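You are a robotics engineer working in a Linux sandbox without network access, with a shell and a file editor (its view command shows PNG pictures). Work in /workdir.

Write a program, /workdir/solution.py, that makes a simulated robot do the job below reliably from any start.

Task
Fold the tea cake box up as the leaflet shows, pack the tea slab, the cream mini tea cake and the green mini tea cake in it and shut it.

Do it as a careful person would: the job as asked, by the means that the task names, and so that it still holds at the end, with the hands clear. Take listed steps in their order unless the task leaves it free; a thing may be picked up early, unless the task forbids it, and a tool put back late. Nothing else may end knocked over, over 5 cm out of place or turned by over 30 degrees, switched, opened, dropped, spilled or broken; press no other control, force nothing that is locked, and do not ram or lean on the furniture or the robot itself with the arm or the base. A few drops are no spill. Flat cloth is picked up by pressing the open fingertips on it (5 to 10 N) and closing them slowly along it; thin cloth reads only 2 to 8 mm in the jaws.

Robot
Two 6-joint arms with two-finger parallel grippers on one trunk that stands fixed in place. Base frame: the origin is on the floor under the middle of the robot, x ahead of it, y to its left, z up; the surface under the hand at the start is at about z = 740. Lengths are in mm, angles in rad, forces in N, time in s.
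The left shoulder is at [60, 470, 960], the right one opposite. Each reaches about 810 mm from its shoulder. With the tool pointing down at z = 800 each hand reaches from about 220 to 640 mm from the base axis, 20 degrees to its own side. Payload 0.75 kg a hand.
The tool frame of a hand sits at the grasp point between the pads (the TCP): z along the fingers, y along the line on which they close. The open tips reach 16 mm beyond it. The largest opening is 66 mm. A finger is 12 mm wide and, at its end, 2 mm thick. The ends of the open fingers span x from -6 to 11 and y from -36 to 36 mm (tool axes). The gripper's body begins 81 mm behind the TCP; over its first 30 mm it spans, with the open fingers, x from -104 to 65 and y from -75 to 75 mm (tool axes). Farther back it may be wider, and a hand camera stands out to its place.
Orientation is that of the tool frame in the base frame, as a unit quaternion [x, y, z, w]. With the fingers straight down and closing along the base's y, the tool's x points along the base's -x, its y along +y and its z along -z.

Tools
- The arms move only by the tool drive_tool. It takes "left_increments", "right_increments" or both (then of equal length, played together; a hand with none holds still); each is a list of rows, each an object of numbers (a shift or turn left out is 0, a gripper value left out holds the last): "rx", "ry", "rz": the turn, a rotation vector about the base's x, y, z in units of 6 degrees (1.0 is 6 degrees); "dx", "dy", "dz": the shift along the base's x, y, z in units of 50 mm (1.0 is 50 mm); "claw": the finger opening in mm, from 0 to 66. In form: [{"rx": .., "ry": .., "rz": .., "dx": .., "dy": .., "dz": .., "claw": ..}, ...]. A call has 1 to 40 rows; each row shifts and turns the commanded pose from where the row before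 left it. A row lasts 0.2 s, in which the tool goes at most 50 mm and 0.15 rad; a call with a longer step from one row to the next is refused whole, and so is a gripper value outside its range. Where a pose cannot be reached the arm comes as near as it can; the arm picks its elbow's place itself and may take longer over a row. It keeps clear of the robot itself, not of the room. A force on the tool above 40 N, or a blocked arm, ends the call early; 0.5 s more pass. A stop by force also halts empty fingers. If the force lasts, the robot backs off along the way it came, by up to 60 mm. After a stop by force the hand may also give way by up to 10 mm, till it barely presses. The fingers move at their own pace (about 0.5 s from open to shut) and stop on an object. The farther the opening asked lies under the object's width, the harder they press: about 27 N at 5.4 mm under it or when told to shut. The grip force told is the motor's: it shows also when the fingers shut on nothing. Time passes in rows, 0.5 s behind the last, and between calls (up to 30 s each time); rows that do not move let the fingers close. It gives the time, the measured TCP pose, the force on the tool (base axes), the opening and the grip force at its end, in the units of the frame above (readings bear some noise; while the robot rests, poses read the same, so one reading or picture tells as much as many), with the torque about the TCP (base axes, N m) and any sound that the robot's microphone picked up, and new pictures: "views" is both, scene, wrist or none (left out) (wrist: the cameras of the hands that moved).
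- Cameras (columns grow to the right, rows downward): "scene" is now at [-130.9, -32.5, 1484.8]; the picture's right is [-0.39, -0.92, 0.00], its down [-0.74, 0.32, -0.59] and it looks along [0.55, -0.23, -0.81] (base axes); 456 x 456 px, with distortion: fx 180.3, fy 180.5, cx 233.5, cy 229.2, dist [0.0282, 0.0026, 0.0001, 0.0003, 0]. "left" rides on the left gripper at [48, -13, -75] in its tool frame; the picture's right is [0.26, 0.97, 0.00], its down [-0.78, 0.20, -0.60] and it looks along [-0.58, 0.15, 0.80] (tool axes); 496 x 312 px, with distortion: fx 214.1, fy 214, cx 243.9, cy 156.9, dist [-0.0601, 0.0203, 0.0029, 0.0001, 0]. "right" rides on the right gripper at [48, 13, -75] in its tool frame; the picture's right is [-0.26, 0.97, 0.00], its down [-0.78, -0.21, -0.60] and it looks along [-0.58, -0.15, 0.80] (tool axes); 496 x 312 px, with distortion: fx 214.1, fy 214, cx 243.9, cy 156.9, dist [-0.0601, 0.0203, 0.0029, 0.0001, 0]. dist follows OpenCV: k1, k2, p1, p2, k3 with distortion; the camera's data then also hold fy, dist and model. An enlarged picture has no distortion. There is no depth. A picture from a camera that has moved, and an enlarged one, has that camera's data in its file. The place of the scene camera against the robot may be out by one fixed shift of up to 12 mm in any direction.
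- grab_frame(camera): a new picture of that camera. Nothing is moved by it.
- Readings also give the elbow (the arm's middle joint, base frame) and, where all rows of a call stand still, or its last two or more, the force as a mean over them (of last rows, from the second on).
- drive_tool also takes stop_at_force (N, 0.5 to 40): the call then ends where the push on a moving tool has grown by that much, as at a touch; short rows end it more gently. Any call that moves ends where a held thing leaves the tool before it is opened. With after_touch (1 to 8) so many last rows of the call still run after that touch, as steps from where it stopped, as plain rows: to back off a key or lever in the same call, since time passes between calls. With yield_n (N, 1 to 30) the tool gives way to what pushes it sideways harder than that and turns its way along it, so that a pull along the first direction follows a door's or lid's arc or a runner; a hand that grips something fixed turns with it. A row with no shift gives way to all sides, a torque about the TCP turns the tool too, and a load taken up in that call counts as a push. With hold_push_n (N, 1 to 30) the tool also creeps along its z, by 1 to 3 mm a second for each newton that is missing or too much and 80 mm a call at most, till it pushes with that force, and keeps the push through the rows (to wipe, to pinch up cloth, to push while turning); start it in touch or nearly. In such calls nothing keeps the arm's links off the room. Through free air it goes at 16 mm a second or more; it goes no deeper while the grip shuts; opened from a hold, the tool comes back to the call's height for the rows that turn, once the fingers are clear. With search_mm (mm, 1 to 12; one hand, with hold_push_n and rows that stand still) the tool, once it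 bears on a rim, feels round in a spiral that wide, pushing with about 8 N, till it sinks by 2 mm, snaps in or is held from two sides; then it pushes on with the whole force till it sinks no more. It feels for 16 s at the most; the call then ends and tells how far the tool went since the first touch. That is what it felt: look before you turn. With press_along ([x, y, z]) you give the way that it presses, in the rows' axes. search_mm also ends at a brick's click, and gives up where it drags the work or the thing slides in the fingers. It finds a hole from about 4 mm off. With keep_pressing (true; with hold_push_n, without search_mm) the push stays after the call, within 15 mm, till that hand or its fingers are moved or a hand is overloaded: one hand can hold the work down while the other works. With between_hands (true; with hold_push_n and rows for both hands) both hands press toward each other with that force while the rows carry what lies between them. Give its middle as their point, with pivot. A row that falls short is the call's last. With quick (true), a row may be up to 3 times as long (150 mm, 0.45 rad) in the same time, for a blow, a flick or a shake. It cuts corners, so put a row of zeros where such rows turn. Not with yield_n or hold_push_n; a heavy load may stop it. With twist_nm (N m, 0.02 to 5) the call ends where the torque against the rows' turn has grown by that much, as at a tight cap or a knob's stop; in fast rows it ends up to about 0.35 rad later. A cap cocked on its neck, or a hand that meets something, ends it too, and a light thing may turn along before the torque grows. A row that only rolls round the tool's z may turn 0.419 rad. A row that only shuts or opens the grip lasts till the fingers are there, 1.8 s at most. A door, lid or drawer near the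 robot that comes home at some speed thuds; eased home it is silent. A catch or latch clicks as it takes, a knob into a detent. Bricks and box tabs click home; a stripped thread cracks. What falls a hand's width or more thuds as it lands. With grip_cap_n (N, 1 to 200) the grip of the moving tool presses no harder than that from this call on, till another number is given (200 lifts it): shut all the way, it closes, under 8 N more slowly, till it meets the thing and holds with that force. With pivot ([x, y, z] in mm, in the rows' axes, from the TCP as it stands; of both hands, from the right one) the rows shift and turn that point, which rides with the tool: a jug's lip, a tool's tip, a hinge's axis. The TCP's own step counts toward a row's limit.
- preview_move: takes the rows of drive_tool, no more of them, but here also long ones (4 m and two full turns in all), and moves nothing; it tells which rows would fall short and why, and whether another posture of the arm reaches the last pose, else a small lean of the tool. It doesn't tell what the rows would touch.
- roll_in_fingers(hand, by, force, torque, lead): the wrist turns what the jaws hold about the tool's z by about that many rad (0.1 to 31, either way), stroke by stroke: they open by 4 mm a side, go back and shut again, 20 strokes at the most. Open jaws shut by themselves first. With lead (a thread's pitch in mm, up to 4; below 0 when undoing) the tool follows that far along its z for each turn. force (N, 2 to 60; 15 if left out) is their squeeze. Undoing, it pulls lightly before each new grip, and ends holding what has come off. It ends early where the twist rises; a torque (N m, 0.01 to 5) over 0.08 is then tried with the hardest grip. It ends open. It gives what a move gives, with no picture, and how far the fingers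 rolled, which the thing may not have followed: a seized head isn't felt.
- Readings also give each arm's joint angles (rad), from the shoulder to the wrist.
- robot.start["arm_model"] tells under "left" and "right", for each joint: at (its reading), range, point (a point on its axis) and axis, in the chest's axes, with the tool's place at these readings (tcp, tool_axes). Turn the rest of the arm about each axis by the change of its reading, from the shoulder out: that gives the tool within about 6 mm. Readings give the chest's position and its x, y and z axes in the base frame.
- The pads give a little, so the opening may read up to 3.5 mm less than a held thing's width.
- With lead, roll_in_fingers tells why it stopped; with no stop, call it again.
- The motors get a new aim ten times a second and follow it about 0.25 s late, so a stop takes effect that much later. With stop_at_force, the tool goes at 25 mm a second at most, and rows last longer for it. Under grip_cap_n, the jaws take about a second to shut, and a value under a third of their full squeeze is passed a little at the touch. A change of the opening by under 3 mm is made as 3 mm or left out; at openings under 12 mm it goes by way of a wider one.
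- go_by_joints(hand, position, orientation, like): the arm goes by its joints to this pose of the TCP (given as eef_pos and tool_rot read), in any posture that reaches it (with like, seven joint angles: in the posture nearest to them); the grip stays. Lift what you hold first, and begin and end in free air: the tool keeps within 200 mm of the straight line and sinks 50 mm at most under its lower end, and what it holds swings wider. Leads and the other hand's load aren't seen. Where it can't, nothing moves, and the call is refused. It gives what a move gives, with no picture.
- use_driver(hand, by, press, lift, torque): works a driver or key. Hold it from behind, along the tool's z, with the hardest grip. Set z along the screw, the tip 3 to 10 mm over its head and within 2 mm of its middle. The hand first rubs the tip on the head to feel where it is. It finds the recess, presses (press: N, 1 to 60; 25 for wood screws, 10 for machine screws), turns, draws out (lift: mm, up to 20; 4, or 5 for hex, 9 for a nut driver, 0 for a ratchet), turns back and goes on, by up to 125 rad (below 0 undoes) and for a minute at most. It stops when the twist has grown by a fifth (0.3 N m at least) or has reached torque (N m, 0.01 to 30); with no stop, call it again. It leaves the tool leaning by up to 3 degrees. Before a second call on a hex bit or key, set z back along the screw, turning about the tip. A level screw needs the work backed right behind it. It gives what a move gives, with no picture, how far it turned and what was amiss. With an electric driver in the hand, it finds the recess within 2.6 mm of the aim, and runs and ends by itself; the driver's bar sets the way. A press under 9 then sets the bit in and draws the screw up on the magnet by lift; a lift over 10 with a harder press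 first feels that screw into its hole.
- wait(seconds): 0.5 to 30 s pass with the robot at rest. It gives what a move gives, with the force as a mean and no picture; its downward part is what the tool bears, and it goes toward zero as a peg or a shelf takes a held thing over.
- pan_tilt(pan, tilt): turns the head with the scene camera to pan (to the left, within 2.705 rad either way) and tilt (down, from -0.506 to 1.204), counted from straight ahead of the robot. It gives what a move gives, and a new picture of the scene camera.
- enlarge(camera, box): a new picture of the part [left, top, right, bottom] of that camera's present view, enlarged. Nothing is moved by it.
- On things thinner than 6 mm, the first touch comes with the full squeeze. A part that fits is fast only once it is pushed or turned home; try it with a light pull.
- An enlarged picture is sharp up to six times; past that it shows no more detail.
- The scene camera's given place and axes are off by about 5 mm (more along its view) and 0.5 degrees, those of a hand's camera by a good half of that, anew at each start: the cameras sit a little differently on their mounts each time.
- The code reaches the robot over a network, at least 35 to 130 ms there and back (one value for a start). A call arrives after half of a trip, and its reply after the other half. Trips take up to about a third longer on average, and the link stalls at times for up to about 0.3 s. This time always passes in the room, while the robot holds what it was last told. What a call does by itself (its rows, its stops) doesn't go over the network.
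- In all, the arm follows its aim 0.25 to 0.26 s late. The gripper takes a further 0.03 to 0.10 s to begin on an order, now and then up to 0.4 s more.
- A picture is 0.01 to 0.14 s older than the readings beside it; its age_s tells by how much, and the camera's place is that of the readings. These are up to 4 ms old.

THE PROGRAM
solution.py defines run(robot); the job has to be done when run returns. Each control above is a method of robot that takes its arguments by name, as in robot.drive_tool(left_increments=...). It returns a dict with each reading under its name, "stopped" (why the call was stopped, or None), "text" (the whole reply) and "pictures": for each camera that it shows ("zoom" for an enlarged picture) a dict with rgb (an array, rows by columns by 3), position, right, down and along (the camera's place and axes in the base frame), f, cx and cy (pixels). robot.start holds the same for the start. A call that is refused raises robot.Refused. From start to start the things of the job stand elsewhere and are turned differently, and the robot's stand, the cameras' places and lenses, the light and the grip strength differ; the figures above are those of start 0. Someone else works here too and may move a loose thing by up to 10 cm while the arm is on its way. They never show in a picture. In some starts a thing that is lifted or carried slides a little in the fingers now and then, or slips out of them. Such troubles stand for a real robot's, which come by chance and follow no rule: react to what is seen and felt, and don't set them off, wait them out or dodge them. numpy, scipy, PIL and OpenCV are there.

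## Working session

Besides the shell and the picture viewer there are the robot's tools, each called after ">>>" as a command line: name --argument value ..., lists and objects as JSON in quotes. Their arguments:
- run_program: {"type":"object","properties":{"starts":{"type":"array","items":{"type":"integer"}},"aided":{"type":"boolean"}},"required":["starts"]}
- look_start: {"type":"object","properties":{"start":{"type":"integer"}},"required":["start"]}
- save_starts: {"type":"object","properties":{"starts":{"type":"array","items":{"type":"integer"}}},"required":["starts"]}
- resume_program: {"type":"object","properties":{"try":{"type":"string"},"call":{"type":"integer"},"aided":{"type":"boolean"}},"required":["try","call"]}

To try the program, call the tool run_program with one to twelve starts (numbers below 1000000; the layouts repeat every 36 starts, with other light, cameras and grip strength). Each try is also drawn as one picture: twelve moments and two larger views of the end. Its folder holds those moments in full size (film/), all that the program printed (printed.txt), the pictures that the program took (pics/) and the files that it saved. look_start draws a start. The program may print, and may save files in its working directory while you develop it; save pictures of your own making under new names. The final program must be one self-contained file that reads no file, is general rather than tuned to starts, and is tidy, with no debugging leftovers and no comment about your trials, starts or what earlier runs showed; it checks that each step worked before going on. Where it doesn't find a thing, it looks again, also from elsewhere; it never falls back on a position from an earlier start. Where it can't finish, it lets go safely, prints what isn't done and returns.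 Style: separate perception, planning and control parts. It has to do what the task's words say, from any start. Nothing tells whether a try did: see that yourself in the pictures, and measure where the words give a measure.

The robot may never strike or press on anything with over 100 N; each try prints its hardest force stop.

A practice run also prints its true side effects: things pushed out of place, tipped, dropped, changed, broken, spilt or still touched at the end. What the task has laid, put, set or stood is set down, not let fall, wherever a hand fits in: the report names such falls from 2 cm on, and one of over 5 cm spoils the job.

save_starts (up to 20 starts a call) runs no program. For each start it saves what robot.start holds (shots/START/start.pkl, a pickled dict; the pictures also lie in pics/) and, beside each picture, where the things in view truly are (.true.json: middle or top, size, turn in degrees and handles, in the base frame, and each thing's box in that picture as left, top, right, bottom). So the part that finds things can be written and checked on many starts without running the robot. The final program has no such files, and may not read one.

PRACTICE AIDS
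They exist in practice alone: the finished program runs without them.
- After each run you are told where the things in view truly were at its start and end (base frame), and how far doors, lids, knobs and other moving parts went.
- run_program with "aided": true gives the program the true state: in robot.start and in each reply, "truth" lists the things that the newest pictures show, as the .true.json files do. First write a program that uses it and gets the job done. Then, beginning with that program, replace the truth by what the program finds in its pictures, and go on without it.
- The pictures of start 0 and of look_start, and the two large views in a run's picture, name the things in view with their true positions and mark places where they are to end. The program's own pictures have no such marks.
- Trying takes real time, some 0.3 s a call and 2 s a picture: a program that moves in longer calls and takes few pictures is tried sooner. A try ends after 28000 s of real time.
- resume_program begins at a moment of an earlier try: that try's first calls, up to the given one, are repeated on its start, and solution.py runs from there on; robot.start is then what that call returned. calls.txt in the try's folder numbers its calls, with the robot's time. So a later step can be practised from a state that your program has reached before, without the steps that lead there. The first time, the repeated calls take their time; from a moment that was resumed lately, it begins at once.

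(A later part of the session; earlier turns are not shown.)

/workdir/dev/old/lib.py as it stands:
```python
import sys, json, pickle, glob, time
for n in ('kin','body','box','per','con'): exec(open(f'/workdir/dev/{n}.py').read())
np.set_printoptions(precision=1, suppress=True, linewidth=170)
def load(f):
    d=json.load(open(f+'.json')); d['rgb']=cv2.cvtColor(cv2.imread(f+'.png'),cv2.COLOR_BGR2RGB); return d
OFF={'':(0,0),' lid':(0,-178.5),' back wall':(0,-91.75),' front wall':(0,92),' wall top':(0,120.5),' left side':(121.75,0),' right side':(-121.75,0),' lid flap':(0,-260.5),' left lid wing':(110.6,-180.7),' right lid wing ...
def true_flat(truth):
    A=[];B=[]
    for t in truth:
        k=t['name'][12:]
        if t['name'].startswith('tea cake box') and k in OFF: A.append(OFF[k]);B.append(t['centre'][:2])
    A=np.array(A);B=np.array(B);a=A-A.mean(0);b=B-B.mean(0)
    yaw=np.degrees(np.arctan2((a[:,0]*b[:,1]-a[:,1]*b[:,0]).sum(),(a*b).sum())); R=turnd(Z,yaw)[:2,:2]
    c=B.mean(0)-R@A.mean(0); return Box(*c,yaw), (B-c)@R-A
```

```bash
cd /workdir && cat src/e_job.py; cat dev/l.sh; cat dev/debug.py
```

```text
# ---------------------------------------------------------------------------------------------------------------------
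# The job
# ---------------------------------------------------------------------------------------------------------------------

def apart(pose, other):
    """How far apart two poses of a thing are, with a degree counted as 2 mm."""
    return np.linalg.norm(pose[:2] - other[:2]) + 2 * abs(wrapped(pose[2] - other[2], 180))


class Job:
    """The steps of the job. Each one is tried until a look with the hands clear shows that it is done."""

    TRIES = 5

    def __init__(self, robot):
        self.belief = Belief()
        self.eyes, self.moves, self.bench = Eyes(robot, self.belief), Moves(robot, self.belief), None
        self.teas = [Tea(name) for name in ('tea slab', 'cream cake', 'green cake')]

    def steps(self):
        ears = [Ear(f'{end} {side} ear') for end in ENDS for side in ('back', 'front')]
        return [('find the things', self.prepare),
                *((f'fold the {end} side wall', self.fold, CREASES[end + ' side']) for end in ENDS),
                *((f'fold the {ear.panel} in', self.fold_ear, ear) for ear in ears),
                ('bend the inner wall up', self.fold, BEGUN_CREASE),
                ('crease the inner wall', self.fold, CREASES['inner wall']),
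                ('roll the front wall over the ears', self.build_front),
                *((f'fold the {panel}', self.fold, CREASES[panel]) for panel in ('far wing', 'near wing', 'flap')),
                *((f'pack the {tea.name}', self.pack, tea) for tea in self.teas),
                ('shut the lid', self.shut)]

    @property
    def box(self):
        return self.belief.box()

    def achieve(self, action, done, *details):
        """Repeat an action, with the number of the try, until `done` says that it has worked."""
        reason = 'it did not hold'
        for attempt in range(self.TRIES):
            try:
                action(attempt, *details)
                self.moves.lift_clear()
            except Trouble as trouble:
                reason = trouble
                self.moves.withdraw()
            if done():
                return
        raise Trouble(reason)

    def look(self, *panels):
        """Park the hands, find the box again and measure the folds of these panels."""
        close_ups = [self.eyes.wrist(hand) for hand in self.moves.hands if panels and hand.aim()[0][2] < TABLE + 200]
        self.moves.park()
        if not self.eyes.track_box(panels, close_ups):
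            self.eyes.find_box(panels, close_ups)
        return self.box.folds

    def confirm(self, hand):
        """With the hands poised, make sure that the box still lies where they were sent."""
        self.moves.go()
        before = self.belief['pose']
        if not (self.eyes.track_box() or self.eyes.sight_box(hand)) or apart(before, self.belief['pose']) > 15:
            raise Trouble('the box has moved')

    def pin(self, hand, holder, spot, force=Moves.HOLD):
        """Hold the blank down with one hand, and see from the other one where it now lies."""
        self.confirm(hand)
        self.moves.hold(holder, spot, force)
        self.moves.go()
        self.belief.loosen('pose', (1.5, 1.5, 0.5))
        if not self.eyes.sight_box(hand):
            self.confirm(hand)

    def prepare(self):
        self.moves.park()
        self.eyes.find_box()
        for hand in self.moves.hands:
            self.calibrate(hand)
        self.eyes.find_tea(*self.teas)
        self.bench = Bench(self.eyes.survey().not_table(self.box, self.teas))

    def calibrate(self, hand):
        """Look at the flat blank from many sides, to learn where the hand truly is."""
        for _ in range(self.TRIES):
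            before, sighted = copy.deepcopy(self.belief), 0
            for point, rot in calibration_views(hand.side, self.box):
                hand.swing(point, rot, 66)
                hand.shift(NONE, rows=2)
                self.moves.go()
                sighted += self.eyes.sight_box(hand, tries=8)
            self.look()
            if sighted > 3 and apart(before['pose'], self.belief['pose']) < 25:
                return
            self.belief.adopt(before)
            self.eyes.find_box()
        raise Trouble(f'the {hand.name} camera does not make out the box')

    def station(self, work):
        """Slide the box to where there is room for a piece of work."""
        for drags in range(8):
            goal = self.bench.station(work, self.box)
            if goal is None:
                return
            if not drags:
                self.clear_lane()
            spots = self.bench.drag_spots(self.box, goal)
            hands = [hand for hand in self.moves.hands if hand.name in spots]
            for hand in hands:
                self.moves.poise_to_hold(hand, *spots[hand.name])
            self.confirm(hands[0])
            for hand in hands:
                self.moves.hold(hand, spots[hand.name][0], 8)
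            self.moves.go()
            self.moves.drag(hands, goal if len(hands) > 1 else vec(*goal[:2], self.box.pose[2]))
            self.belief.guess('pose', goal)
            self.look()
        raise Trouble('the box cannot be brought within reach')

    def others(self, tea):
        return [other for other in self.teas if other is not tea]

    def clear_lane(self):
        """Set aside any tea that the blank would run into."""
        loose = [tea for tea in self.teas if not self.bench.inside(tea, self.box)]
        self.eyes.refind_tea(*loose)
        for tea in sorted(loose, key=lambda tea: tea.pose[1]):
            def done():
                self.look()
                self.eyes.refind_tea(tea)
                return not self.bench.in_the_way(tea)

            if self.bench.in_the_way(tea):
                self.achieve(self.set_aside, done, tea)

    def fold(self, crease):
        panels = [crease.panel] + [name for name in NAMES if PANELS[name][0] == crease.panel and 'ear' in name]
        if crease.panel == 'inner wall':
            panels = ['front wall', 'inner wall', 'far side', 'near side']
        self.achieve(self.try_fold, lambda: self.look(*panels)[crease.panel] >= crease.least, crease)

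    def try_fold(self, _, crease):
        moves = self.moves
        hand, holder = moves.pair(crease.hand)
        self.station(crease.panel)
        moves.poise(hand, crease.tip, crease.start, crease.rot, crease.opening)
        if crease is BEGUN_CREASE:
            moves.poise(holder, HEEL, crease.held_at, BEGUN_HOLD, 0, height=90)
        else:
            moves.poise_to_hold(holder, crease.held_at)
        self.pin(hand, holder, crease.held_at)
        hinge = moves.touch_down(hand, crease)
        if self.box.folds[crease.panel] < 7 or not crease.over:
            hinge = moves.pry(hand, holder, crease, hinge)
        if crease.over:
            moves.push_over(hand, holder, crease, hinge)
        self.belief.guess(crease.panel, crease.springs_to, 5)
        if crease.panel == 'inner wall':
            self.belief.guess('wall top', crease.springs_to / 9 - 1, 2)

    def fold_ear(self, ear):
        self.achieve(self.try_ear, lambda: self.look(ear.wall, ear.panel, ear.wall)[ear.panel] >= 87, ear)

    def try_ear(self, _, ear):
        moves = self.moves
        hand, holder = moves.pair(ear.hand)
        self.station(ear.station)
        moves.poise(hand, ear.tip, ear.sweep(-80), ear.rot, 66)
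        moves.poise_to_hold(holder, ear.held_at)
        self.pin(hand, holder, ear.held_at, 12)
        if self.box.folds[ear.panel] < 60:
            moves.swing_ear(hand, ear)
        moves.pinch_ear(hand, ear)
        self.belief.guess(ear.panel, 94, 5)
        if ear.front:
            moves.nudge_wall(hand, ear)

    def build_front(self):
        self.achieve(self.try_front, lambda: self.look('front wall', 'far side', 'near side')['front wall'] > 83)
        self.belief.expect(LATCHED, 1.5)

    def try_front(self, _):
        moves, x, spot = self.moves, 58, (-4, -36)
        self.station('inner wall')
        start = self.box.folds['front wall']
        moves.poise(moves.left, TIP, (x, 123), attitude(0), 66, height=110)
        moves.poise_to_hold(moves.right, spot, 32)
        self.pin(moves.left, moves.right, spot, 24)
        for end in ENDS:
            if self.box.folds[end + ' side'] < 83:
                moves.nudge_wall(moves.left, Ear(end + ' front ear'))
        if start < 30:
            moves.lift_front_wall(x)
        try:
            moves.raise_front_wall(x, start)
            moves.roll_inner_wall(x)
            moves.pinch_front(x)
            self.belief.expect(LATCHED, 1.5)
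            self.belief.loosen('pose', (3, 3, 1.5))
            self.eyes.sight_box(moves.right)
            moves.latch()
        except Trouble:
            self.belief.expect(UNLATCHED, 6)
            raise

    def set_aside(self, _, tea):
        self.carry(tea, lambda: self.bench.spots_aside(tea, self.others(tea)), 28)

    def pack(self, tea):
        def done():
            self.look()
            self.eyes.refind_tea(tea)
            return self.bench.inside(tea, self.box)

        self.achieve(self.try_pack, done, tea)

    def try_pack(self, attempt, tea):
        self.station('inside')
        self.eyes.refind_tea(tea)

        def spots():
            return self.bench.spots_in(self.box, tea, self.others(tea))

        if self.bench.transfer(tea, spots(), 66, self.box, self.others(tea)):
            self.carry(tea, spots, 66)
        else:
            self.set_aside(attempt, tea)

    def carry(self, tea, spots, height):
        """Take a piece of tea to the best of some spots, looking closely before both the grip and the release."""
        moves, hand = self.moves, self.moves.right
        transfer = self.bench.transfer(tea, spots(), height, self.box, self.others(tea))
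        if transfer is None:
            raise Trouble(f'the hand has no way to the {tea.name}')
        planned = tea.pose
        moves.poise_over(tea, transfer.take)
        moves.over(tea.pose, transfer.take, 35)
        moves.go()
        if not self.eyes.track_tea(tea, self.eyes.wrist(hand)) or apart(planned, tea.pose) > 25:
            raise Trouble(f'the {tea.name} has moved')
        moves.take(tea, turnd(Z, 0 if tea.round else tea.pose[2] - planned[2]) @ transfer.take, height)
        moves.over(transfer.spot, transfer.put, height, pace=20)
        moves.go()
        if not moves.holds(tea):
            raise Trouble(f'the {tea.name} slipped out of the fingers')
        spot, held = transfer.spot, hand.where()[0] - GRIP_HEIGHT * Z
        tea.pose = vec(*held[:2], spot[2], held[2])
        self.eyes.track_tea(tea, self.eyes.wrist(hand), (4, 4, 4, 2))
        offset = vec(*tea.pose[:2], tea.pose[3]) - held
        moves.set_down(tea, spot, offset, self.box.along(0, 8 * (height > 50), 0))

    def shut(self):
        def done():
            folds = self.look('back wall', 'lid')
            return folds['back wall'] > 80 and folds['lid'] > 84

        self.achieve(self.try_shut, done)

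    def try_shut(self, _):
        moves = self.moves
        self.station('inside')
        moves.poise(moves.left, TIP, (0, 55), attitude(0, -90, 45), 0, height=100)
        moves.poise(moves.right, TIP, (0, -280), attitude(0, 90, 28), 34)
        self.confirm(moves.right)
        moves.brace_front()
        moves.go()
        self.belief.loosen('pose', (1.5, 1.5, 0.5))
        self.eyes.sight_box(moves.right)
        moves.lift_lid()
        moves.raise_lid(27)
        moves.tip_lid()
        moves.tuck_flap()
        self.belief.expect(SHUT, 2)
        self.belief.loosen('pose', (6, 10, 2))


def run(robot):
    job = Job(robot)
    steps = job.steps()
    for number, (_, step, *details) in enumerate(steps):
        try:
            step(*details)
        except Trouble as trouble:
            job.moves.withdraw()
            with contextlib.suppress(Trouble):
                job.moves.park()
            print(f'Stopped, because {trouble}. Not done:', '; '.join(what for what, *_ in steps[number:]))
            return
    print('The box is folded, packed and shut.')
#!/bin/bash
# l.sh RUN FROMSTEP TOSTEP [maxlines] : compact log
awk "/=== $2 /,/=== $3 /" runs/$1/log.txt | grep -v -E "^ *[0-9]+ (confirm|station|  t<confirm [01]|  s<pin [01]|STOP stopped in row [0-9]+ \(.*held thing)" | sed -E 's/ +$//; s/  +/ /g' | cut -c1-170 | head -${4:-100}


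# ===== debug layer (development only) =====
import zlib, base64, inspect, json, pickle, sys, time as _time
np.set_printoptions(precision=1, suppress=True, linewidth=200)
SHORT = {'left side': 'FS', 'right side': 'NS', 'left front ear': 'Ffe', 'right front ear': 'Nfe', 'left back ear': 'Fbe', 'right back ear': 'Nbe', 'front wall': 'fw', 'wall top': 'top', 'inner wall': 'inn', 'back wall': 'bw', 'lid': 'lid', 'left lid wing': 'Fw', 'right lid wing': 'Nw', 'lid flap': 'flap'}
MINE = dict(zip(['far side', 'near side', 'far front ear', 'near front ear', 'far back ear', 'near back ear', 'front wall', 'wall top', 'inner wall', 'back wall', 'lid', 'far wing', 'near wing', 'flap'], SHORT.values()))
class D:
    log = open('log.txt', 'w', buffering=1); calls = 0; t = 0; ang = {}; last = {}; box = None; teas = []; n = 0; job = None; step = 0; reading = {}; rgb = None; heard = ''
def say(*a, loud=False):
    print(f'{D.calls:3d}', *a, file=D.log)
    if loud: print(f'{D.calls:3d}', *a)
def take_truth(r):
    teas = []
    for t in r.get('truth') or []:
        if t['name'] == 'tea cake box': D.box = vec(*t['centre'][:2], (t['yaw'] % 360) - 180); D.tilt = t.get('tilt')
        elif 'now' in t and t['name'][13:] in SHORT: D.ang[SHORT[t['name'][13:]]] = t['now']
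        elif t['name'] in ('tea slab', 'mini tea cake'): teas.append((t['name'], vec(*t['centre']), t.get('yaw')))
    if teas: D.teas = teas
def changes():
    out = []
    for k, v in D.ang.items():
        if abs(v - D.last.get(k, 0)) > .9: out.append(f'{k}={v:.0f}'); D.last[k] = v
    if D.box is not None and (abs(D.box - D.last.get('box', 0)).max() > 1.5 or D.tilt): out.append(f'box={D.box.astype(int).tolist()}' + (f' TILT {D.tilt}' if D.tilt else '')); D.last['box'] = D.box
    out.append(D.heard); D.heard = ''
    return ' '.join(out)
class Proxy:
    def __init__(s, robot): s.robot = robot; s.start = robot.start; s.Refused = robot.Refused; take_truth(robot.start)
    def __getattr__(s, name):
        def call(**k):
            D.calls += 1
            r = getattr(s.robot, name)(**k); D.t = r.get('time', D.t); take_truth(r)
            if name == 'drive_tool': D.reading = r
            if r.get('heard'): D.heard += f" HEARD {r['heard']}"
            if r.get('stopped'): say('STOP', r['stopped'][:110], loud='held thing' not in r['stopped'])
            for p in (r.get('pictures') or {}).values(): D.rgb = p['rgb']
            return r
        return call
def caller():
    f = sys._getframe(2); names = []
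    while f and len(names) < 2:
        if f.f_code.co_name not in ('go', 'achieve', '<lambda>', 'reached', 'done', 'find', 'search'): names.append(f.f_code.co_name)
        f = f.f_back
    return '<'.join(names)
_go = Driver.go
def go(self, **o):
    moved = [h for h in self.hands if h.path]
    if not moved: return
    if caller().split('<')[0] in ('park', 'lift_clear', 'zero', 'settle', 'calibrate'): return _go(self, **o)
    try: _go(self, **o)
    finally:
        b = self.hands[0].belief.box()
        say(caller().split('<')[0], *[f"{h.name[0].upper()}{b.local(h.where()[0]).round().astype(int).tolist()} e{np.round(-h.lag() @ b.rot).astype(int).tolist()} F{np.round(D.reading[h.name + '_force']).astype(int).tolist()} o{h.opening:.0f}".replace(', ', ',') for h in moved], changes())
Driver.go = go
def draw(pixels, marks, tag):
    k = 2 if D.rgb.shape[1] < 600 else 1
    im = cv2.resize(np.uint8(D.rgb)[..., ::-1], None, fx=k, fy=k, interpolation=cv2.INTER_CUBIC)
    for u, m in zip(pixels, marks): cv2.circle(im, tuple(np.round((u + .5) * k - .5).astype(int).tolist()), 1, (0, 255, 0) if m else (255, 0, 0), -1)
    cv2.imwrite(f'o{D.calls:03d}_{tag}.jpg', im, [cv2.IMWRITE_JPEG_QUALITY, 85])
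_fit = Belief.fit
def fit(self, shot, reaches, tries=1):
    f = _fit(self, shot, reaches, tries); D.fit = f; D.shot = shot
    return f
Belief.fit = fit
def watch_box(name):
    old = getattr(Eyes, name)
    def new(self, *a, **k):
        t0 = _time.process_time(); ok = old(self, *a, **k); f, b = D.fit, self.belief
        box, cam = b.box(f.values), b.camera(D.shot, f.values); o = BoxOutline(cam, box); draw(o.pixels(cam, box), o.rim, D.shot.source)
        panels = a[0] if name == 'track_box' and a else ()
        if not (ok and 'calibrate' in caller() and f.share > .9): say(f"  {name[0]}<{caller().split('<')[0]} {'' if ok else 'FAIL '}{f.share:.2f}/{f.hits} {box.pose}" + (f' err {box.pose - D.box}' if D.box is not None else ''),
            *[f'{MINE[p]}={box.folds[p]:.0f}' + (f'({D.ang[MINE[p]]:.0f})' if MINE[p] in D.ang else '') for p in dict.fromkeys(panels)], changes())
        return ok
    setattr(Eyes, name, new)
watch_box('track_box'); watch_box('sight_box')
_Fit = Fit.__init__
def Fit_init(self, *a, **k):
    _Fit(self, *a, **k); D.fits = getattr(D, 'fits', [])[-5:] + [self]
Fit.__init__ = Fit_init
_track_tea = Eyes.track_tea
def track_tea(self, tea, shot, *a):
    before = tea.pose; ok = _track_tea(self, tea, shot, *a); f = max(D.fits, key=lambda f: f.merit); cam = self.belief.camera(shot)
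    o = TeaOutline(tea, cam, f.values); draw(o.pixels(cam, f.values), [0] * 999, 'tea')
    true = min(D.teas, key=lambda t: np.linalg.norm(t[1][:2] - f.values[:2])) if D.teas else None
    if not (ok and shot.source == 'scene' and f.share > .8 and abs(f.values - before)[:2].max() < 4): say(f"  {tea.name} {shot.source} {'' if ok else 'FAIL '}{f.share:.2f}/{f.hits} {f.values} shift {f.values - before}" + (f' true {true[1]} {true[2]}' if true else ''))
    return ok
Eyes.track_tea = track_tea
_find_tea = TopView.find_tea
def find_tea(self, tea):
    r = _find_tea(self, tea); say('  find_tea', tea.name, r[0], f'{r[1]:.2f}'); return r
TopView.find_tea = find_tea
_transfer = Bench.transfer
def transfer(self, tea, spots, *a):
    t0 = _time.process_time(); r = _transfer(self, tea, spots, *a)
    show = lambda rot: f'facing {np.degrees(np.arctan2(-rot[1, 0], -rot[0, 0])):.0f} lean {np.degrees(np.arccos(-rot[2, 2])):.0f}'
    say('  transfer', tea.name, tea.pose, len(spots), r and f'{show(r.take)} -> {r.spot} {show(r.put)}', f'{_time.process_time() - t0:.1f}s'); return r
Bench.transfer = transfer
_withdraw = Moves.withdraw
def withdraw(self):
    say('TROUBLE', sys.exc_info()[1], loud=True); _withdraw(self)
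Moves.withdraw = withdraw
def snapshot(job):
    return dict(values=job.belief.values, cov=job.belief.covariance, bench=job.bench and dict(job.bench.__dict__, arm=None, fixtures=None), teas=[t.pose for t in job.teas], levels=[t.level for t in job.teas], step=D.step, unsure=job.moves.driver.unsure,
                hands=[{k: getattr(h, k) for k in ('q', 'drag', 'force', 'commanded', 'queued', 'tip')} for h in job.moves.hands], calls=D.calls)
def restore(job, s):
    job.belief.values, job.belief.covariance = s['values'], s['cov']; job.moves.driver.unsure = s['unsure']
    job.bench = Bench(s['bench']['clutter']); job.bench.edge, job.bench.back = s['bench']['edge'], s['bench']['back']
    for t, p, l in zip(job.teas, s['teas'], s.get('levels', [TABLE] * 3)): t.pose, t.level = p, l
    for h, v in zip(job.moves.hands, s['hands']): h.__dict__.update(v)
def save(): pickle.dump(snapshot(D.job), open(f'snap{D.calls:03d}.pkl', 'wb'))
_look = Job.look
def look(self, *a, **k):
    r = _look(self, *a, **k)
    if self.bench: save()
    return r
Job.look = look
_steps = Job.steps
def steps(job):
    def watched(k, what, step):
        def run(*a):
            D.step = k; save(); say(f'=== {k} {what} t={D.t:.0f}')
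            step(*a)
            if k == 0: say('bench', job.bench.edge, job.bench.back, 'box', job.belief['pose'], loud=True)
        return run
    D.job = job; out = [(what, watched(k, what, step), *rest) for k, (what, step, *rest) in enumerate(_steps(job))]
    if RESUME: restore(job, RESUME)
    return out[FIRST:LAST + 1]
Job.steps = steps
_run = run
def run(robot):
    global FIRST, RESUME
    if RESUMES:
        FIRST, raw = RESUMES[min(RESUMES, key=lambda t: abs(t - robot.start['time']))]; RESUME = pickle.loads(zlib.decompress(base64.b64decode(raw))); D.calls = RESUME['calls']
    try: _run(Proxy(robot))
    finally:
        if D.job: D.step += 1; save()
        say(f'end t={D.t:.0f}', D.job and ' '.join(f'{MINE[k]}={v:.0f}' for k, v in D.job.box.folds.items() if k != 'floor'), loud=True)
```

```bash
cd /workdir; cat dev/b.py; cat dev/dry.py; ls runs | tail -15
```

```text
#!/usr/bin/env python3
# b.py final | b.py [-l LAST] [-r RUNDIR:CALL[,RUNDIR:CALL...] [-f FIRST]] [-x extra.py] : builds solution.py
import sys, glob, base64, pickle, zlib
a = sys.argv[1:]
s = ''.join(open(f).read() for f in sorted(glob.glob('/workdir/src/[a-e]_*.py')))
if a != ['final']:
    opt = lambda k, n=1: a[a.index(k) + n] if k in a else None
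    resumes = {}
    for item in (opt('-r') or '').split(','):
        if not item: continue
        run, call = item.split(':'); d = glob.glob(f'/workdir/runs/{run}*')[0]; raw = open(f'{d}/snap{int(call):03d}.pkl', 'rb').read()
        first = int(opt('-f') or pickle.loads(raw)['step'])
        t = [float(l.split()[1]) for l in open(d + '/calls.txt') if l.split()[0] == str(int(call))][0]
        resumes[t] = first, base64.b64encode(zlib.compress(raw)).decode(); print('resume', d.split('/')[-1], 'at call', pickle.loads(raw)['calls'], 'step', first, 't', t)
    s += open('/workdir/dev/debug.py').read() + f'FIRST, LAST, RESUME, RESUMES = 0, {opt("-l") or 98}, None, {resumes!r}\n'
    if '-x' in a: s += open(opt('-x')).read()
open('/workdir/solution.py', 'w').write(s)
# dry run with a perfect kinematic robot and perfect eyes: checks reach, clearances and code errors.  dry.py START... [-v]
import sys; sys.path.insert(0, '/workdir/dev')
from lib import *
LAY = {0: (595, 230), 1: (635, 230), 2: (700, 295), 3: (640, 235), 4: (580, 230), 5: (535, 230), 6: (640, 250), 7: (690, 285), 8: (525, 230), 9: (695, 290), 10: (545, 230), 11: (695, 295)}
class Fake:
    class Refused(Exception): pass
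    def __init__(s, n):
        s.start = pickle.load(open(f'/workdir/shots/{n}/start.pkl', 'rb')); s.t = 0; s.calls = 0; s.r = dict(s.start, stopped=None, heard='click, click')
        d = json.load(open(f'/workdir/shots/{n}/pics/000_scene.true.json')); s.truth = d if isinstance(d, list) else d.get('things', d)
    def drive_tool(s, **k):
        s.calls += 1; s.r = dict(s.r)
        for h, g in SIDES.items():
            rows = k.get(h + '_increments') or []
            p = np.array(s.r[h + '_eef_pos'], float); R = Rotation.from_quat(s.r[h + '_tool_rot']); q = np.array(s.r[h + '_joint angles'])[Hand.JOINTS]
            for w in rows:
                p = p + 50 * np.array([w.get(a, 0) for a in ('dx', 'dy', 'dz')]); R = Rotation.from_rotvec(np.radians(6) * np.array([w.get(a, 0) for a in ('rx', 'ry', 'rz')])) * R
                q = Arm(g).inverse(p, R.as_matrix(), q)[0]
                if 'claw' in w: s.r[h + '_opening'] = w['claw']
            s.r[h + '_eef_pos'] = p; s.r[h + '_tool_rot'] = R.as_quat(); s.r[h + '_joint angles'] = np.insert(q, 2, 0)
            if rows: n = len(rows)
        s.t += n * .2 + .6; return s.r
    def pan_tilt(s, **k): return s.r
Hand.SLACK = Hand.SLACK * 0; Arm.sag = lambda s, q: 0 * q
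REAL = Hand.STIFFNESS; Hand.STIFFNESS = Hand.STIFFNESS * 1e6
def count(r=True):
    def f(*a, **k): F.pics += 1; return r
    return f
Eyes.track_box = Eyes.sight_box = Eyes.track_tea = Eyes.refind_tea = count(); Eyes.wrist = lambda *a: None
Eyes.find_box = lambda s, *p: s.belief.guess('pose', F.pose)
def find_tea(s, *teas):
    for t, p in zip(teas, F.teas): t.pose = p
Eyes.find_tea = find_tea
class View:
    def not_table(s, *a):
        g = TopView.GRID.reshape(-1, 2); return g[(g[:, 0] >= F.back) | (g[:, 0] <= F.edge) | (g[:, 1] < -540)]
Eyes.survey = lambda s: View()
def after(name, f):
    old = getattr(Moves, name)
    def new(s, *a, **k):
        r = old(s, *a, **k); v = f(s, *a); return r if v is None else v
    setattr(Moves, name, new)
after('pinch_ear', lambda s, h, e: s.belief.guess(e.panel, 93)); after('latch', lambda s, x: 2); after('drag', lambda s, h, g: F.moves.append(g.round().astype(int).tolist()))
after('lift_clear', lambda s: F.k == 8 and [s.belief.guess(p, 75) for p in ('far side', 'near side')] and None)
Moves.holds = lambda s, t: True
def points(blocks):
    return np.vstack([np.stack(np.meshgrid(*[np.linspace(a, b, 2 + int((b - a) / 30)) for a, b in blk]), -1).reshape(-1, 3) for blk in blocks])
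_step, _go = Hand.step, Driver.go
def step(self, q, force=None, claw=None):
    n = len(self.path); _step(self, q, force, claw); self.claw = claw if claw is not None else getattr(self, 'claw', 66)
    cmd = q + self.arm.torques(q, self.force, self.aim()[0]) / REAL + vec(0, .012 - .03, 0, 0, 0, 0)
    self.trace = getattr(self, 'trace', []) + [(q, self.claw, min((cmd - Arm.LIMITS[:, 0]).min(), (Arm.LIMITS[:, 1] - cmd).min()))] * (len(self.path) - n)
def go(self, **o):
    T = [getattr(h, 'trace', []) or [(h.q, getattr(h, 'claw', 66), 1)] for h in self.hands]
    if any(h.path for h in self.hands):
        m = dict.fromkeys(('hands', 'plate', 'J5', 'stand', 'room', 'card'), 1e3); box = self.hands[0].belief.box(); E = box.placed(EDGE_PANELS, EDGE_POINTS); E = E[E[:, 2] > TABLE + 8]
        for i in range(0, max(map(len, T))):
            S = [t[min(i, len(t) - 1)] for t in T]
            B = [hand_blocks(h.side, s[1]) for h, s in zip(self.hands, S)]; P = [h.arm.forward(s[0]) for h, s in zip(self.hands, S)]
            pts = [PTS(h.side, round(s[1] / 6) * 6) @ p[1].T + p[0] for h, s, p in zip(self.hands, S, P)]; A = np.vstack(pts)
            if np.linalg.norm(P[0][0] - P[1][0]) < 350: m['hands'] = min(m['hands'], hand_gap(B[0], *P[0], pts[1]), hand_gap(B[1], *P[1], pts[0]))
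            m['plate'] = min(m['plate'], np.maximum(A[:, 0] - 185, A[:, 2] - 833).min()); m['stand'] = min(m['stand'], np.maximum(F.back - A[:, 0] + .15 * (A[:, 2] - TABLE), A[:, 2] - 1010).min())
            m['J5'] = min(m['J5'], *[np.degrees(abs(s[0][4])) for h, s in zip(self.hands, S) if h.path]); m['room'] = min(m['room'], *[s[2] * 100 for s in S])
            for b, p in zip(B, P):
                if len(E) and p[0][2] < 900: m['card'] = min(m['card'], hand_gap(b[:4], *p, E))
        w = [f'{n}={v:.0f}' for (n, v), lim in zip(m.items(), (15, 10, 12, 10, 5, 8)) if v < lim]
        f = sys._getframe(1); names = []
        while len(names) < 2:
            if f.f_code.co_name not in ('go', 'new', 'achieve', 'reached'): names.append(f.f_code.co_name)
            f = f.f_back
        if w: F.warn.append(f"{F.k}:{'<'.join(names)} {' '.join(w)}")
    for h in self.hands: h.trace = []
    _go(self, **o)
import functools
PTS = functools.cache(lambda side, o: points(hand_blocks(side, o)))
Hand.step, Driver.go = step, go
_w = Moves.let_go
def withdraw(s): print('   TROUBLE step', F.k, sys.exc_info()[1]); [setattr(h, 'trace', []) for h in s.hands]; _w(s)
Moves.let_go = withdraw
_t = Bench.transfer
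def transfer(s, tea, spots, *a):
    r = _t(s, tea, spots, *a); show = lambda rot: f'f{np.degrees(np.arctan2(-rot[1, 0], -rot[0, 0])):.0f} l{np.degrees(np.arccos(-rot[2, 2])):.0f}'
    if '-v' in sys.argv or not r: print('   transfer', tea.name, tea.pose[:3], len(spots), r and f'{show(r.take)} -> {r.spot[:3]} {show(r.put)}')
    return r
Bench.transfer = transfer
_s = Job.steps
def steps(job):
    def w(k, st):
        def f(*a): F.k = k; st(*a)
        return f
    return [(what, w(k, st), *r) for k, (what, st, *r) in enumerate(_s(job))]
Job.steps = steps; Job.TRIES = 2
if __name__ == '__main__':
  for n in [int(v) for v in sys.argv[1:] if v[0] != '-']:
    F = Fake(n); F.back, F.edge = LAY[n]; F.pose = true_flat(F.truth); F.pics = 0; F.warn = []; F.moves = []
    T = [t for t in F.truth if t['name'] == 'tea slab'] + [t for t in F.truth if t['name'] == 'mini tea cake']
    F.teas = [vec(*t['centre'][:2], t['yaw'], TABLE) for t in T]
    F.teas += [vec(400, -440, 0, TABLE), vec(500, -440, 0, TABLE)][:3 - len(T)]
    print('== layout', n, F.pose); run(F); print('   calls', F.calls, 'pics', F.pics, f'time {F.t:.0f}', F.moves); print('   ', '; '.join(dict.fromkeys(F.warn)))
062_start8
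063_start1
064_start5
065_start5
066_start8
067_start0
067_start10
067_start11
067_start2
067_start3
067_start4
067_start44
067_start6
067_start7
067_start9
```

```bash
cd /workdir && dev/l.sh 067_start10 16 17; echo; dev/l.sh 067_start9 16 17; echo; dev/l.sh 067_start11 16 17; echo;  dev/l.sh 067_start0 16 17
```

```text
433 === 16 shut the lid t=1009
436 try_shut L[1,51,50] e[1,-2,-2] F[-4,3,15] o0 Ffe=91
437 s<try_shut 1.04/120 [396.6 53.7 -0.7] err [ 1.6 -3.3 -0.7]
438 grip R[0,-249,14] e[0,-1,-3] F[-4,-2,2] o36
439 grip R[0,-247,14] e[0,2,-2] F[-3,-1,4] o2 flap=61
440 lift_lid R[-1,-211,151] e[-1,2,0] F[0,1,-4] o50 flap=58 Ffe=90 box=[395, 56, -1]
441 raise_lid R[-2,-67,152] e[-2,1,1] F[-4,-6,1] o0 bw=81 lid=8 top=80 box=[394, 68, -1]
442 tip_lid R[-3,-52,63] e[-3,3,3] F[1,0,5] o66 bw=90 lid=46
443 tip_lid R[-2,-49,60] e[-2,-4,-3] F[-8,-13,6] o65 lid=52 box=[396, 69, 0]
444 tuck_flap L[4,77,108] e[4,8,-3] F[-6,8,0] o0 lid=45 flap=68 box=[396, 78, -1]
445 tuck_flap L[0,47,86] e[0,-1,0] F[-2,6,1] o0 R[-3,-40,63] e[-3,4,1] F[-4,-8,5] o66 lid=43 flap=126 box=[394, 82, 0]
446 tuck_flap L[-2,53,58] e[-2,-1,-2] F[3,2,0] o0 R[-4,-34,62] e[-4,6,7] F[-5,-10,8] o66 lid=60 flap=138 box=[393, 86, 1]
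447 tuck_flap L[-1,89,67] e[-1,3,-2] F[4,-2,-4] o0 R[-3,-33,61] e[-3,6,7] F[-2,-4,9] o66 flap=89
448 tuck_flap R[-1,-32,66] e[-1,6,17] F[-6,-8,24] o66 lid=62 flap=82 box=[397, 88, 0]
449 tuck_flap R[0,-51,105] e[0,0,-2] F[7,8,-1] o66 bw=70 lid=41 flap=76 box=[398, 103, 0]
454 t<look FAIL 0.30/104 [399.1 57.5 -0.4] err [ 1.1 -45.5 -0.4] bw=6(68) lid=48(40) bw=68
456 t<find_box FAIL 0.26/88 [399.2 49.2 -0.1] err [ 1.2 -53.8 -0.1] bw=6(68) lid=48(40)
459 t<find_box FAIL 0.27/89 [401.8 46.4 -0.2] err [ 3.8 -56.6 -0.2] bw=7(68) lid=49(34) lid=34
463 t<find_box FAIL 0.29/100 [396.8 57.2 -0.4] err [ -1.2 -45.8 -0.4] bw=3(68) lid=63(34)
464 TROUBLE the box is not to be seen
465 let_go L[-71,349,252] e[-1,1,2] F[2,-1,-1] o0 R[-75,-454,247] e[-5,-2,-3] F[1,0,-1] o66
466 let_go R[-75,-454,247] e[-5,-2,-3] F[0,0,-1] o66
466 end t=1097 fw=89 top=78 inn=98 bw=88 lid=93 flap=86 FS=89 Ffe=90 Fbe=94 Fw=96 NS=89 Nfe=90 Nbe=94 Nw=94

520 === 16 shut the lid t=1171
523 try_shut L[1,52,51] e[1,-1,-1] F[-3,4,15] o0 Nfe=91 Ffe=91
524 s<try_shut 1.02/89 [406.3 53.7 -0.6] err [0.3 4.7 0.4] fw=90
525 grip R[-1,-249,13] e[-1,0,-3] F[-3,-2,2] o35
526 grip R[1,-247,14] e[1,1,-3] F[-2,-3,3] o2 flap=62
527 lift_lid R[0,-213,148] e[0,0,-3] F[0,1,-3] o50
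528 raise_lid R[-4,-65,151] e[-4,3,0] F[-4,-5,0] o0 lid=6 bw=49 fw=90 top=82 box=[409, 152, -3]
529 tip_lid R[-8,-53,52] e[-8,2,-8] F[-1,-1,3] o66 lid=23 bw=20 flap=73 inn=97 box=[410, 156, -2]
530 tip_lid R[-5,-43,57] e[-5,2,-6] F[-5,-6,2] o66 lid=25 flap=74
531 tuck_flap L[-1,67,110] e[-1,-2,-1] F[-5,3,0] o0
532 tuck_flap L[-8,39,88] e[-8,-9,2] F[-5,4,1] o0 R[-8,-38,57] e[-8,6,-5] F[-3,-4,1] o66 flap=77
533 tuck_flap L[-9,44,61] e[-9,-10,1] F[0,-1,1] o0 R[-6,-34,50] e[-6,5,-5] F[-4,-7,3] o66 lid=33 bw=21 flap=95
534 tuck_flap L[-1,86,69] e[-1,-1,0] F[4,-3,-5] o0 R[-8,-37,47] e[-8,2,-8] F[-6,-6,1] o66 bw=20 flap=98
535 tuck_flap R[-3,-47,30] e[-3,-9,-19] F[-4,-7,3] o66 lid=35 bw=16 flap=117 box=[411, 164, -2]
536 tuck_flap R[1,-51,105] e[1,0,-2] F[7,10,-1] o66 lid=22 bw=21 flap=64 box=[413, 170, -2]
541 t<look FAIL 0.27/93 [412.1 41.2 -2.2] err [ -0.9 -128.8 -0.2] bw=3(22) lid=0(22) flap=63 Nfe=90 Ffe=90
543 t<find_box FAIL 0.40/172 [449.4 39.6 -2.1] err [ 36.4 -130.4 -0.1] bw=85(22) lid=6(22)
546 t<find_box FAIL 0.29/88 [491.1 31.9 177.9] err [ 78.1 -138.1 179.9] bw=13(21) lid=93(22)
550 t<find_box FAIL 0.29/79 [ 452.8 37.5 -182.2] err [ 39.8 -132.5 -180.2] bw=88(21) lid=15(22)
551 TROUBLE the box is not to be seen
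552 let_go L[121,-364,252] e[3,0,2] F[2,-1,-1] o0 R[121,436,246] e[3,0,-4] F[2,0,-1] o66
553 let_go R[121,436,246] e[3,0,-4] F[1,0,0] o66
553 end t=1253 fw=89 top=78 inn=98 bw=88 lid=93 flap=86 FS=90 Ffe=90 Fbe=95 Fw=95 NS=88 Nfe=90 Nbe=97 Nw=93

414 === 16 shut the lid t=996
417 try_shut L[1,52,51] e[1,-1,-1] F[-2,3,13] o0 Nfe=91
418 s<try_shut 1.02/104 [395.9 45.6 -1.2] err [-0.1 -1.4 -0.2]
419 grip R[1,-248,16] e[1,0,0] F[-4,-1,3] o35
420 grip R[3,-248,16] e[3,1,-1] F[-2,-3,2] o2 flap=62
421 lift_lid R[0,-212,150] e[0,1,-1] F[0,1,-4] o50 flap=59
422 raise_lid R[-2,-67,152] e[-2,2,0] F[-5,-5,1] o0 lid=8 box=[398, 51, -1]
423 tip_lid R[-3,-50,63] e[-3,4,3] F[-3,-3,8] o66 bw=90 lid=53 Nfe=90
424 tip_lid R[0,-48,63] e[0,-3,0] F[-10,-16,10] o65 flap=58 box=[400, 53, -1]
425 tuck_flap L[4,80,107] e[4,11,-4] F[-6,10,-1] o0 lid=52 box=[403, 57, -1]
426 tuck_flap L[0,49,86] e[0,1,0] F[-3,7,0] o0 R[0,-40,66] e[0,5,3] F[-2,-7,6] o66 lid=48 flap=124 box=[400, 64, 1]
427 tuck_flap L[-3,52,59] e[-3,-1,-1] F[2,2,0] o0 R[-2,-33,62] e[-2,7,7] F[-5,-10,10] o66 lid=65 flap=134 box=[399, 68, 2]
428 tuck_flap L[-1,87,73] e[-1,0,4] F[4,-4,-4] o0 R[-2,-34,57] e[-2,6,2] F[2,1,5] o66 bw=87 lid=75 flap=95
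429 tuck_flap R[-3,-36,46] e[-3,2,-3] F[-2,-3,12] o66 Nbe=92 bw=89 lid=93 flap=87
430 tuck_flap R[-1,-51,104] e[-1,0,-3] F[3,5,-2] o66 bw=88 Fbe=91
435 t<look 0.75/240 [398.5 54.3 2.5] err [ -0.5 -13.7 0.5] bw=93(88) lid=85(93) NS=90
435 end t=1054 fw=89 top=78 inn=98 bw=93 lid=85 flap=86 FS=90 Ffe=90 Fbe=99 Fw=95 NS=89 Nfe=90 Nbe=96 Nw=95

441 === 16 shut the lid t=1033
444 try_shut L[1,52,51] e[1,-1,-1] F[-2,4,17] o0 fw=91 Ffe=91
445 s<try_shut 0.99/122 [397.3 50.3 -0.6] err [ 4.3 -6.7 -0.6]
446 grip R[-1,-250,12] e[-1,-1,-5] F[-4,-2,2] o34
447 grip R[2,-246,13] e[2,3,-3] F[-2,0,4] o2 flap=61
448 lift_lid R[0,-214,146] e[0,-2,-5] F[0,1,-3] o50
449 raise_lid R[-2,-69,147] e[-2,0,-5] F[-4,-6,1] o0 bw=85 lid=8
450 tip_lid R[-3,-53,63] e[-3,1,3] F[-4,-8,14] o66 bw=91 lid=54
451 tip_lid R[2,-50,64] e[2,-5,1] F[-11,-19,14] o65 box=[398, 59, 1]
452 tuck_flap L[0,69,110] e[0,0,-1] F[-4,2,2] o0 fw=90 flap=57 Ffe=90 lid=58 box=[397, 63, 2]
453 tuck_flap L[-2,47,86] e[-2,-1,0] F[-5,7,3] o0 R[0,-45,58] e[0,0,-4] F[-3,-8,3] o66 flap=123 lid=61
454 tuck_flap L[-2,54,56] e[-2,1,-4] F[1,3,0] o0 R[0,-39,55] e[0,0,0] F[-6,-13,9] o65 flap=126 lid=75 box=[398, 65, 2]
455 tuck_flap L[-2,87,69] e[-2,1,0] F[4,-3,-3] o0 R[1,-39,52] e[1,0,-3] F[0,-1,4] o66 flap=97 lid=80
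456 tuck_flap R[1,-39,46] e[1,-1,-3] F[-4,-7,14] o66 flap=88 Fbe=94 lid=92 Nbe=94
457 tuck_flap R[-2,-56,100] e[-2,-4,-7] F[3,5,-2] o66 bw=88 flap=86 Fbe=91 NS=90 lid=94 Nbe=91 box=[399, 67, 2]
462 t<look 0.64/212 [403.5 49.2 1. ] err [ 4.5 -17.8 -1. ] bw=6(88) lid=-3(94)
464 t<confirm FAIL 0.46/222 [403.5 59.9 0.9] err [ 4.5 -7.1 -1.1]
465 s<confirm FAIL 0.29/53 [402.9 49.6 1. ] err [ 3.9 -17.4 -1. ]
465 TROUBLE the box has moved
466 let_go L[2,54,101] e[2,-1,1] F[-3,2,2] o0 R[2,-281,76] e[2,-1,-4] F[-3,-1,2] o33
467 let_go R[2,-281,76] e[2,-1,-4] F[-3,-2,1] o66
472 t<look 0.97/395 [403.6 60.2 1.1] err [ 4.6 -6.8 -0.9] bw=87(88) lid=91(94)
472 end t=1111 fw=89 top=77 inn=98 bw=87 lid=91 flap=86 FS=90 Ffe=90 Fbe=95 Fw=95 NS=88 Nfe=90 Nbe=96 Nw=94
```

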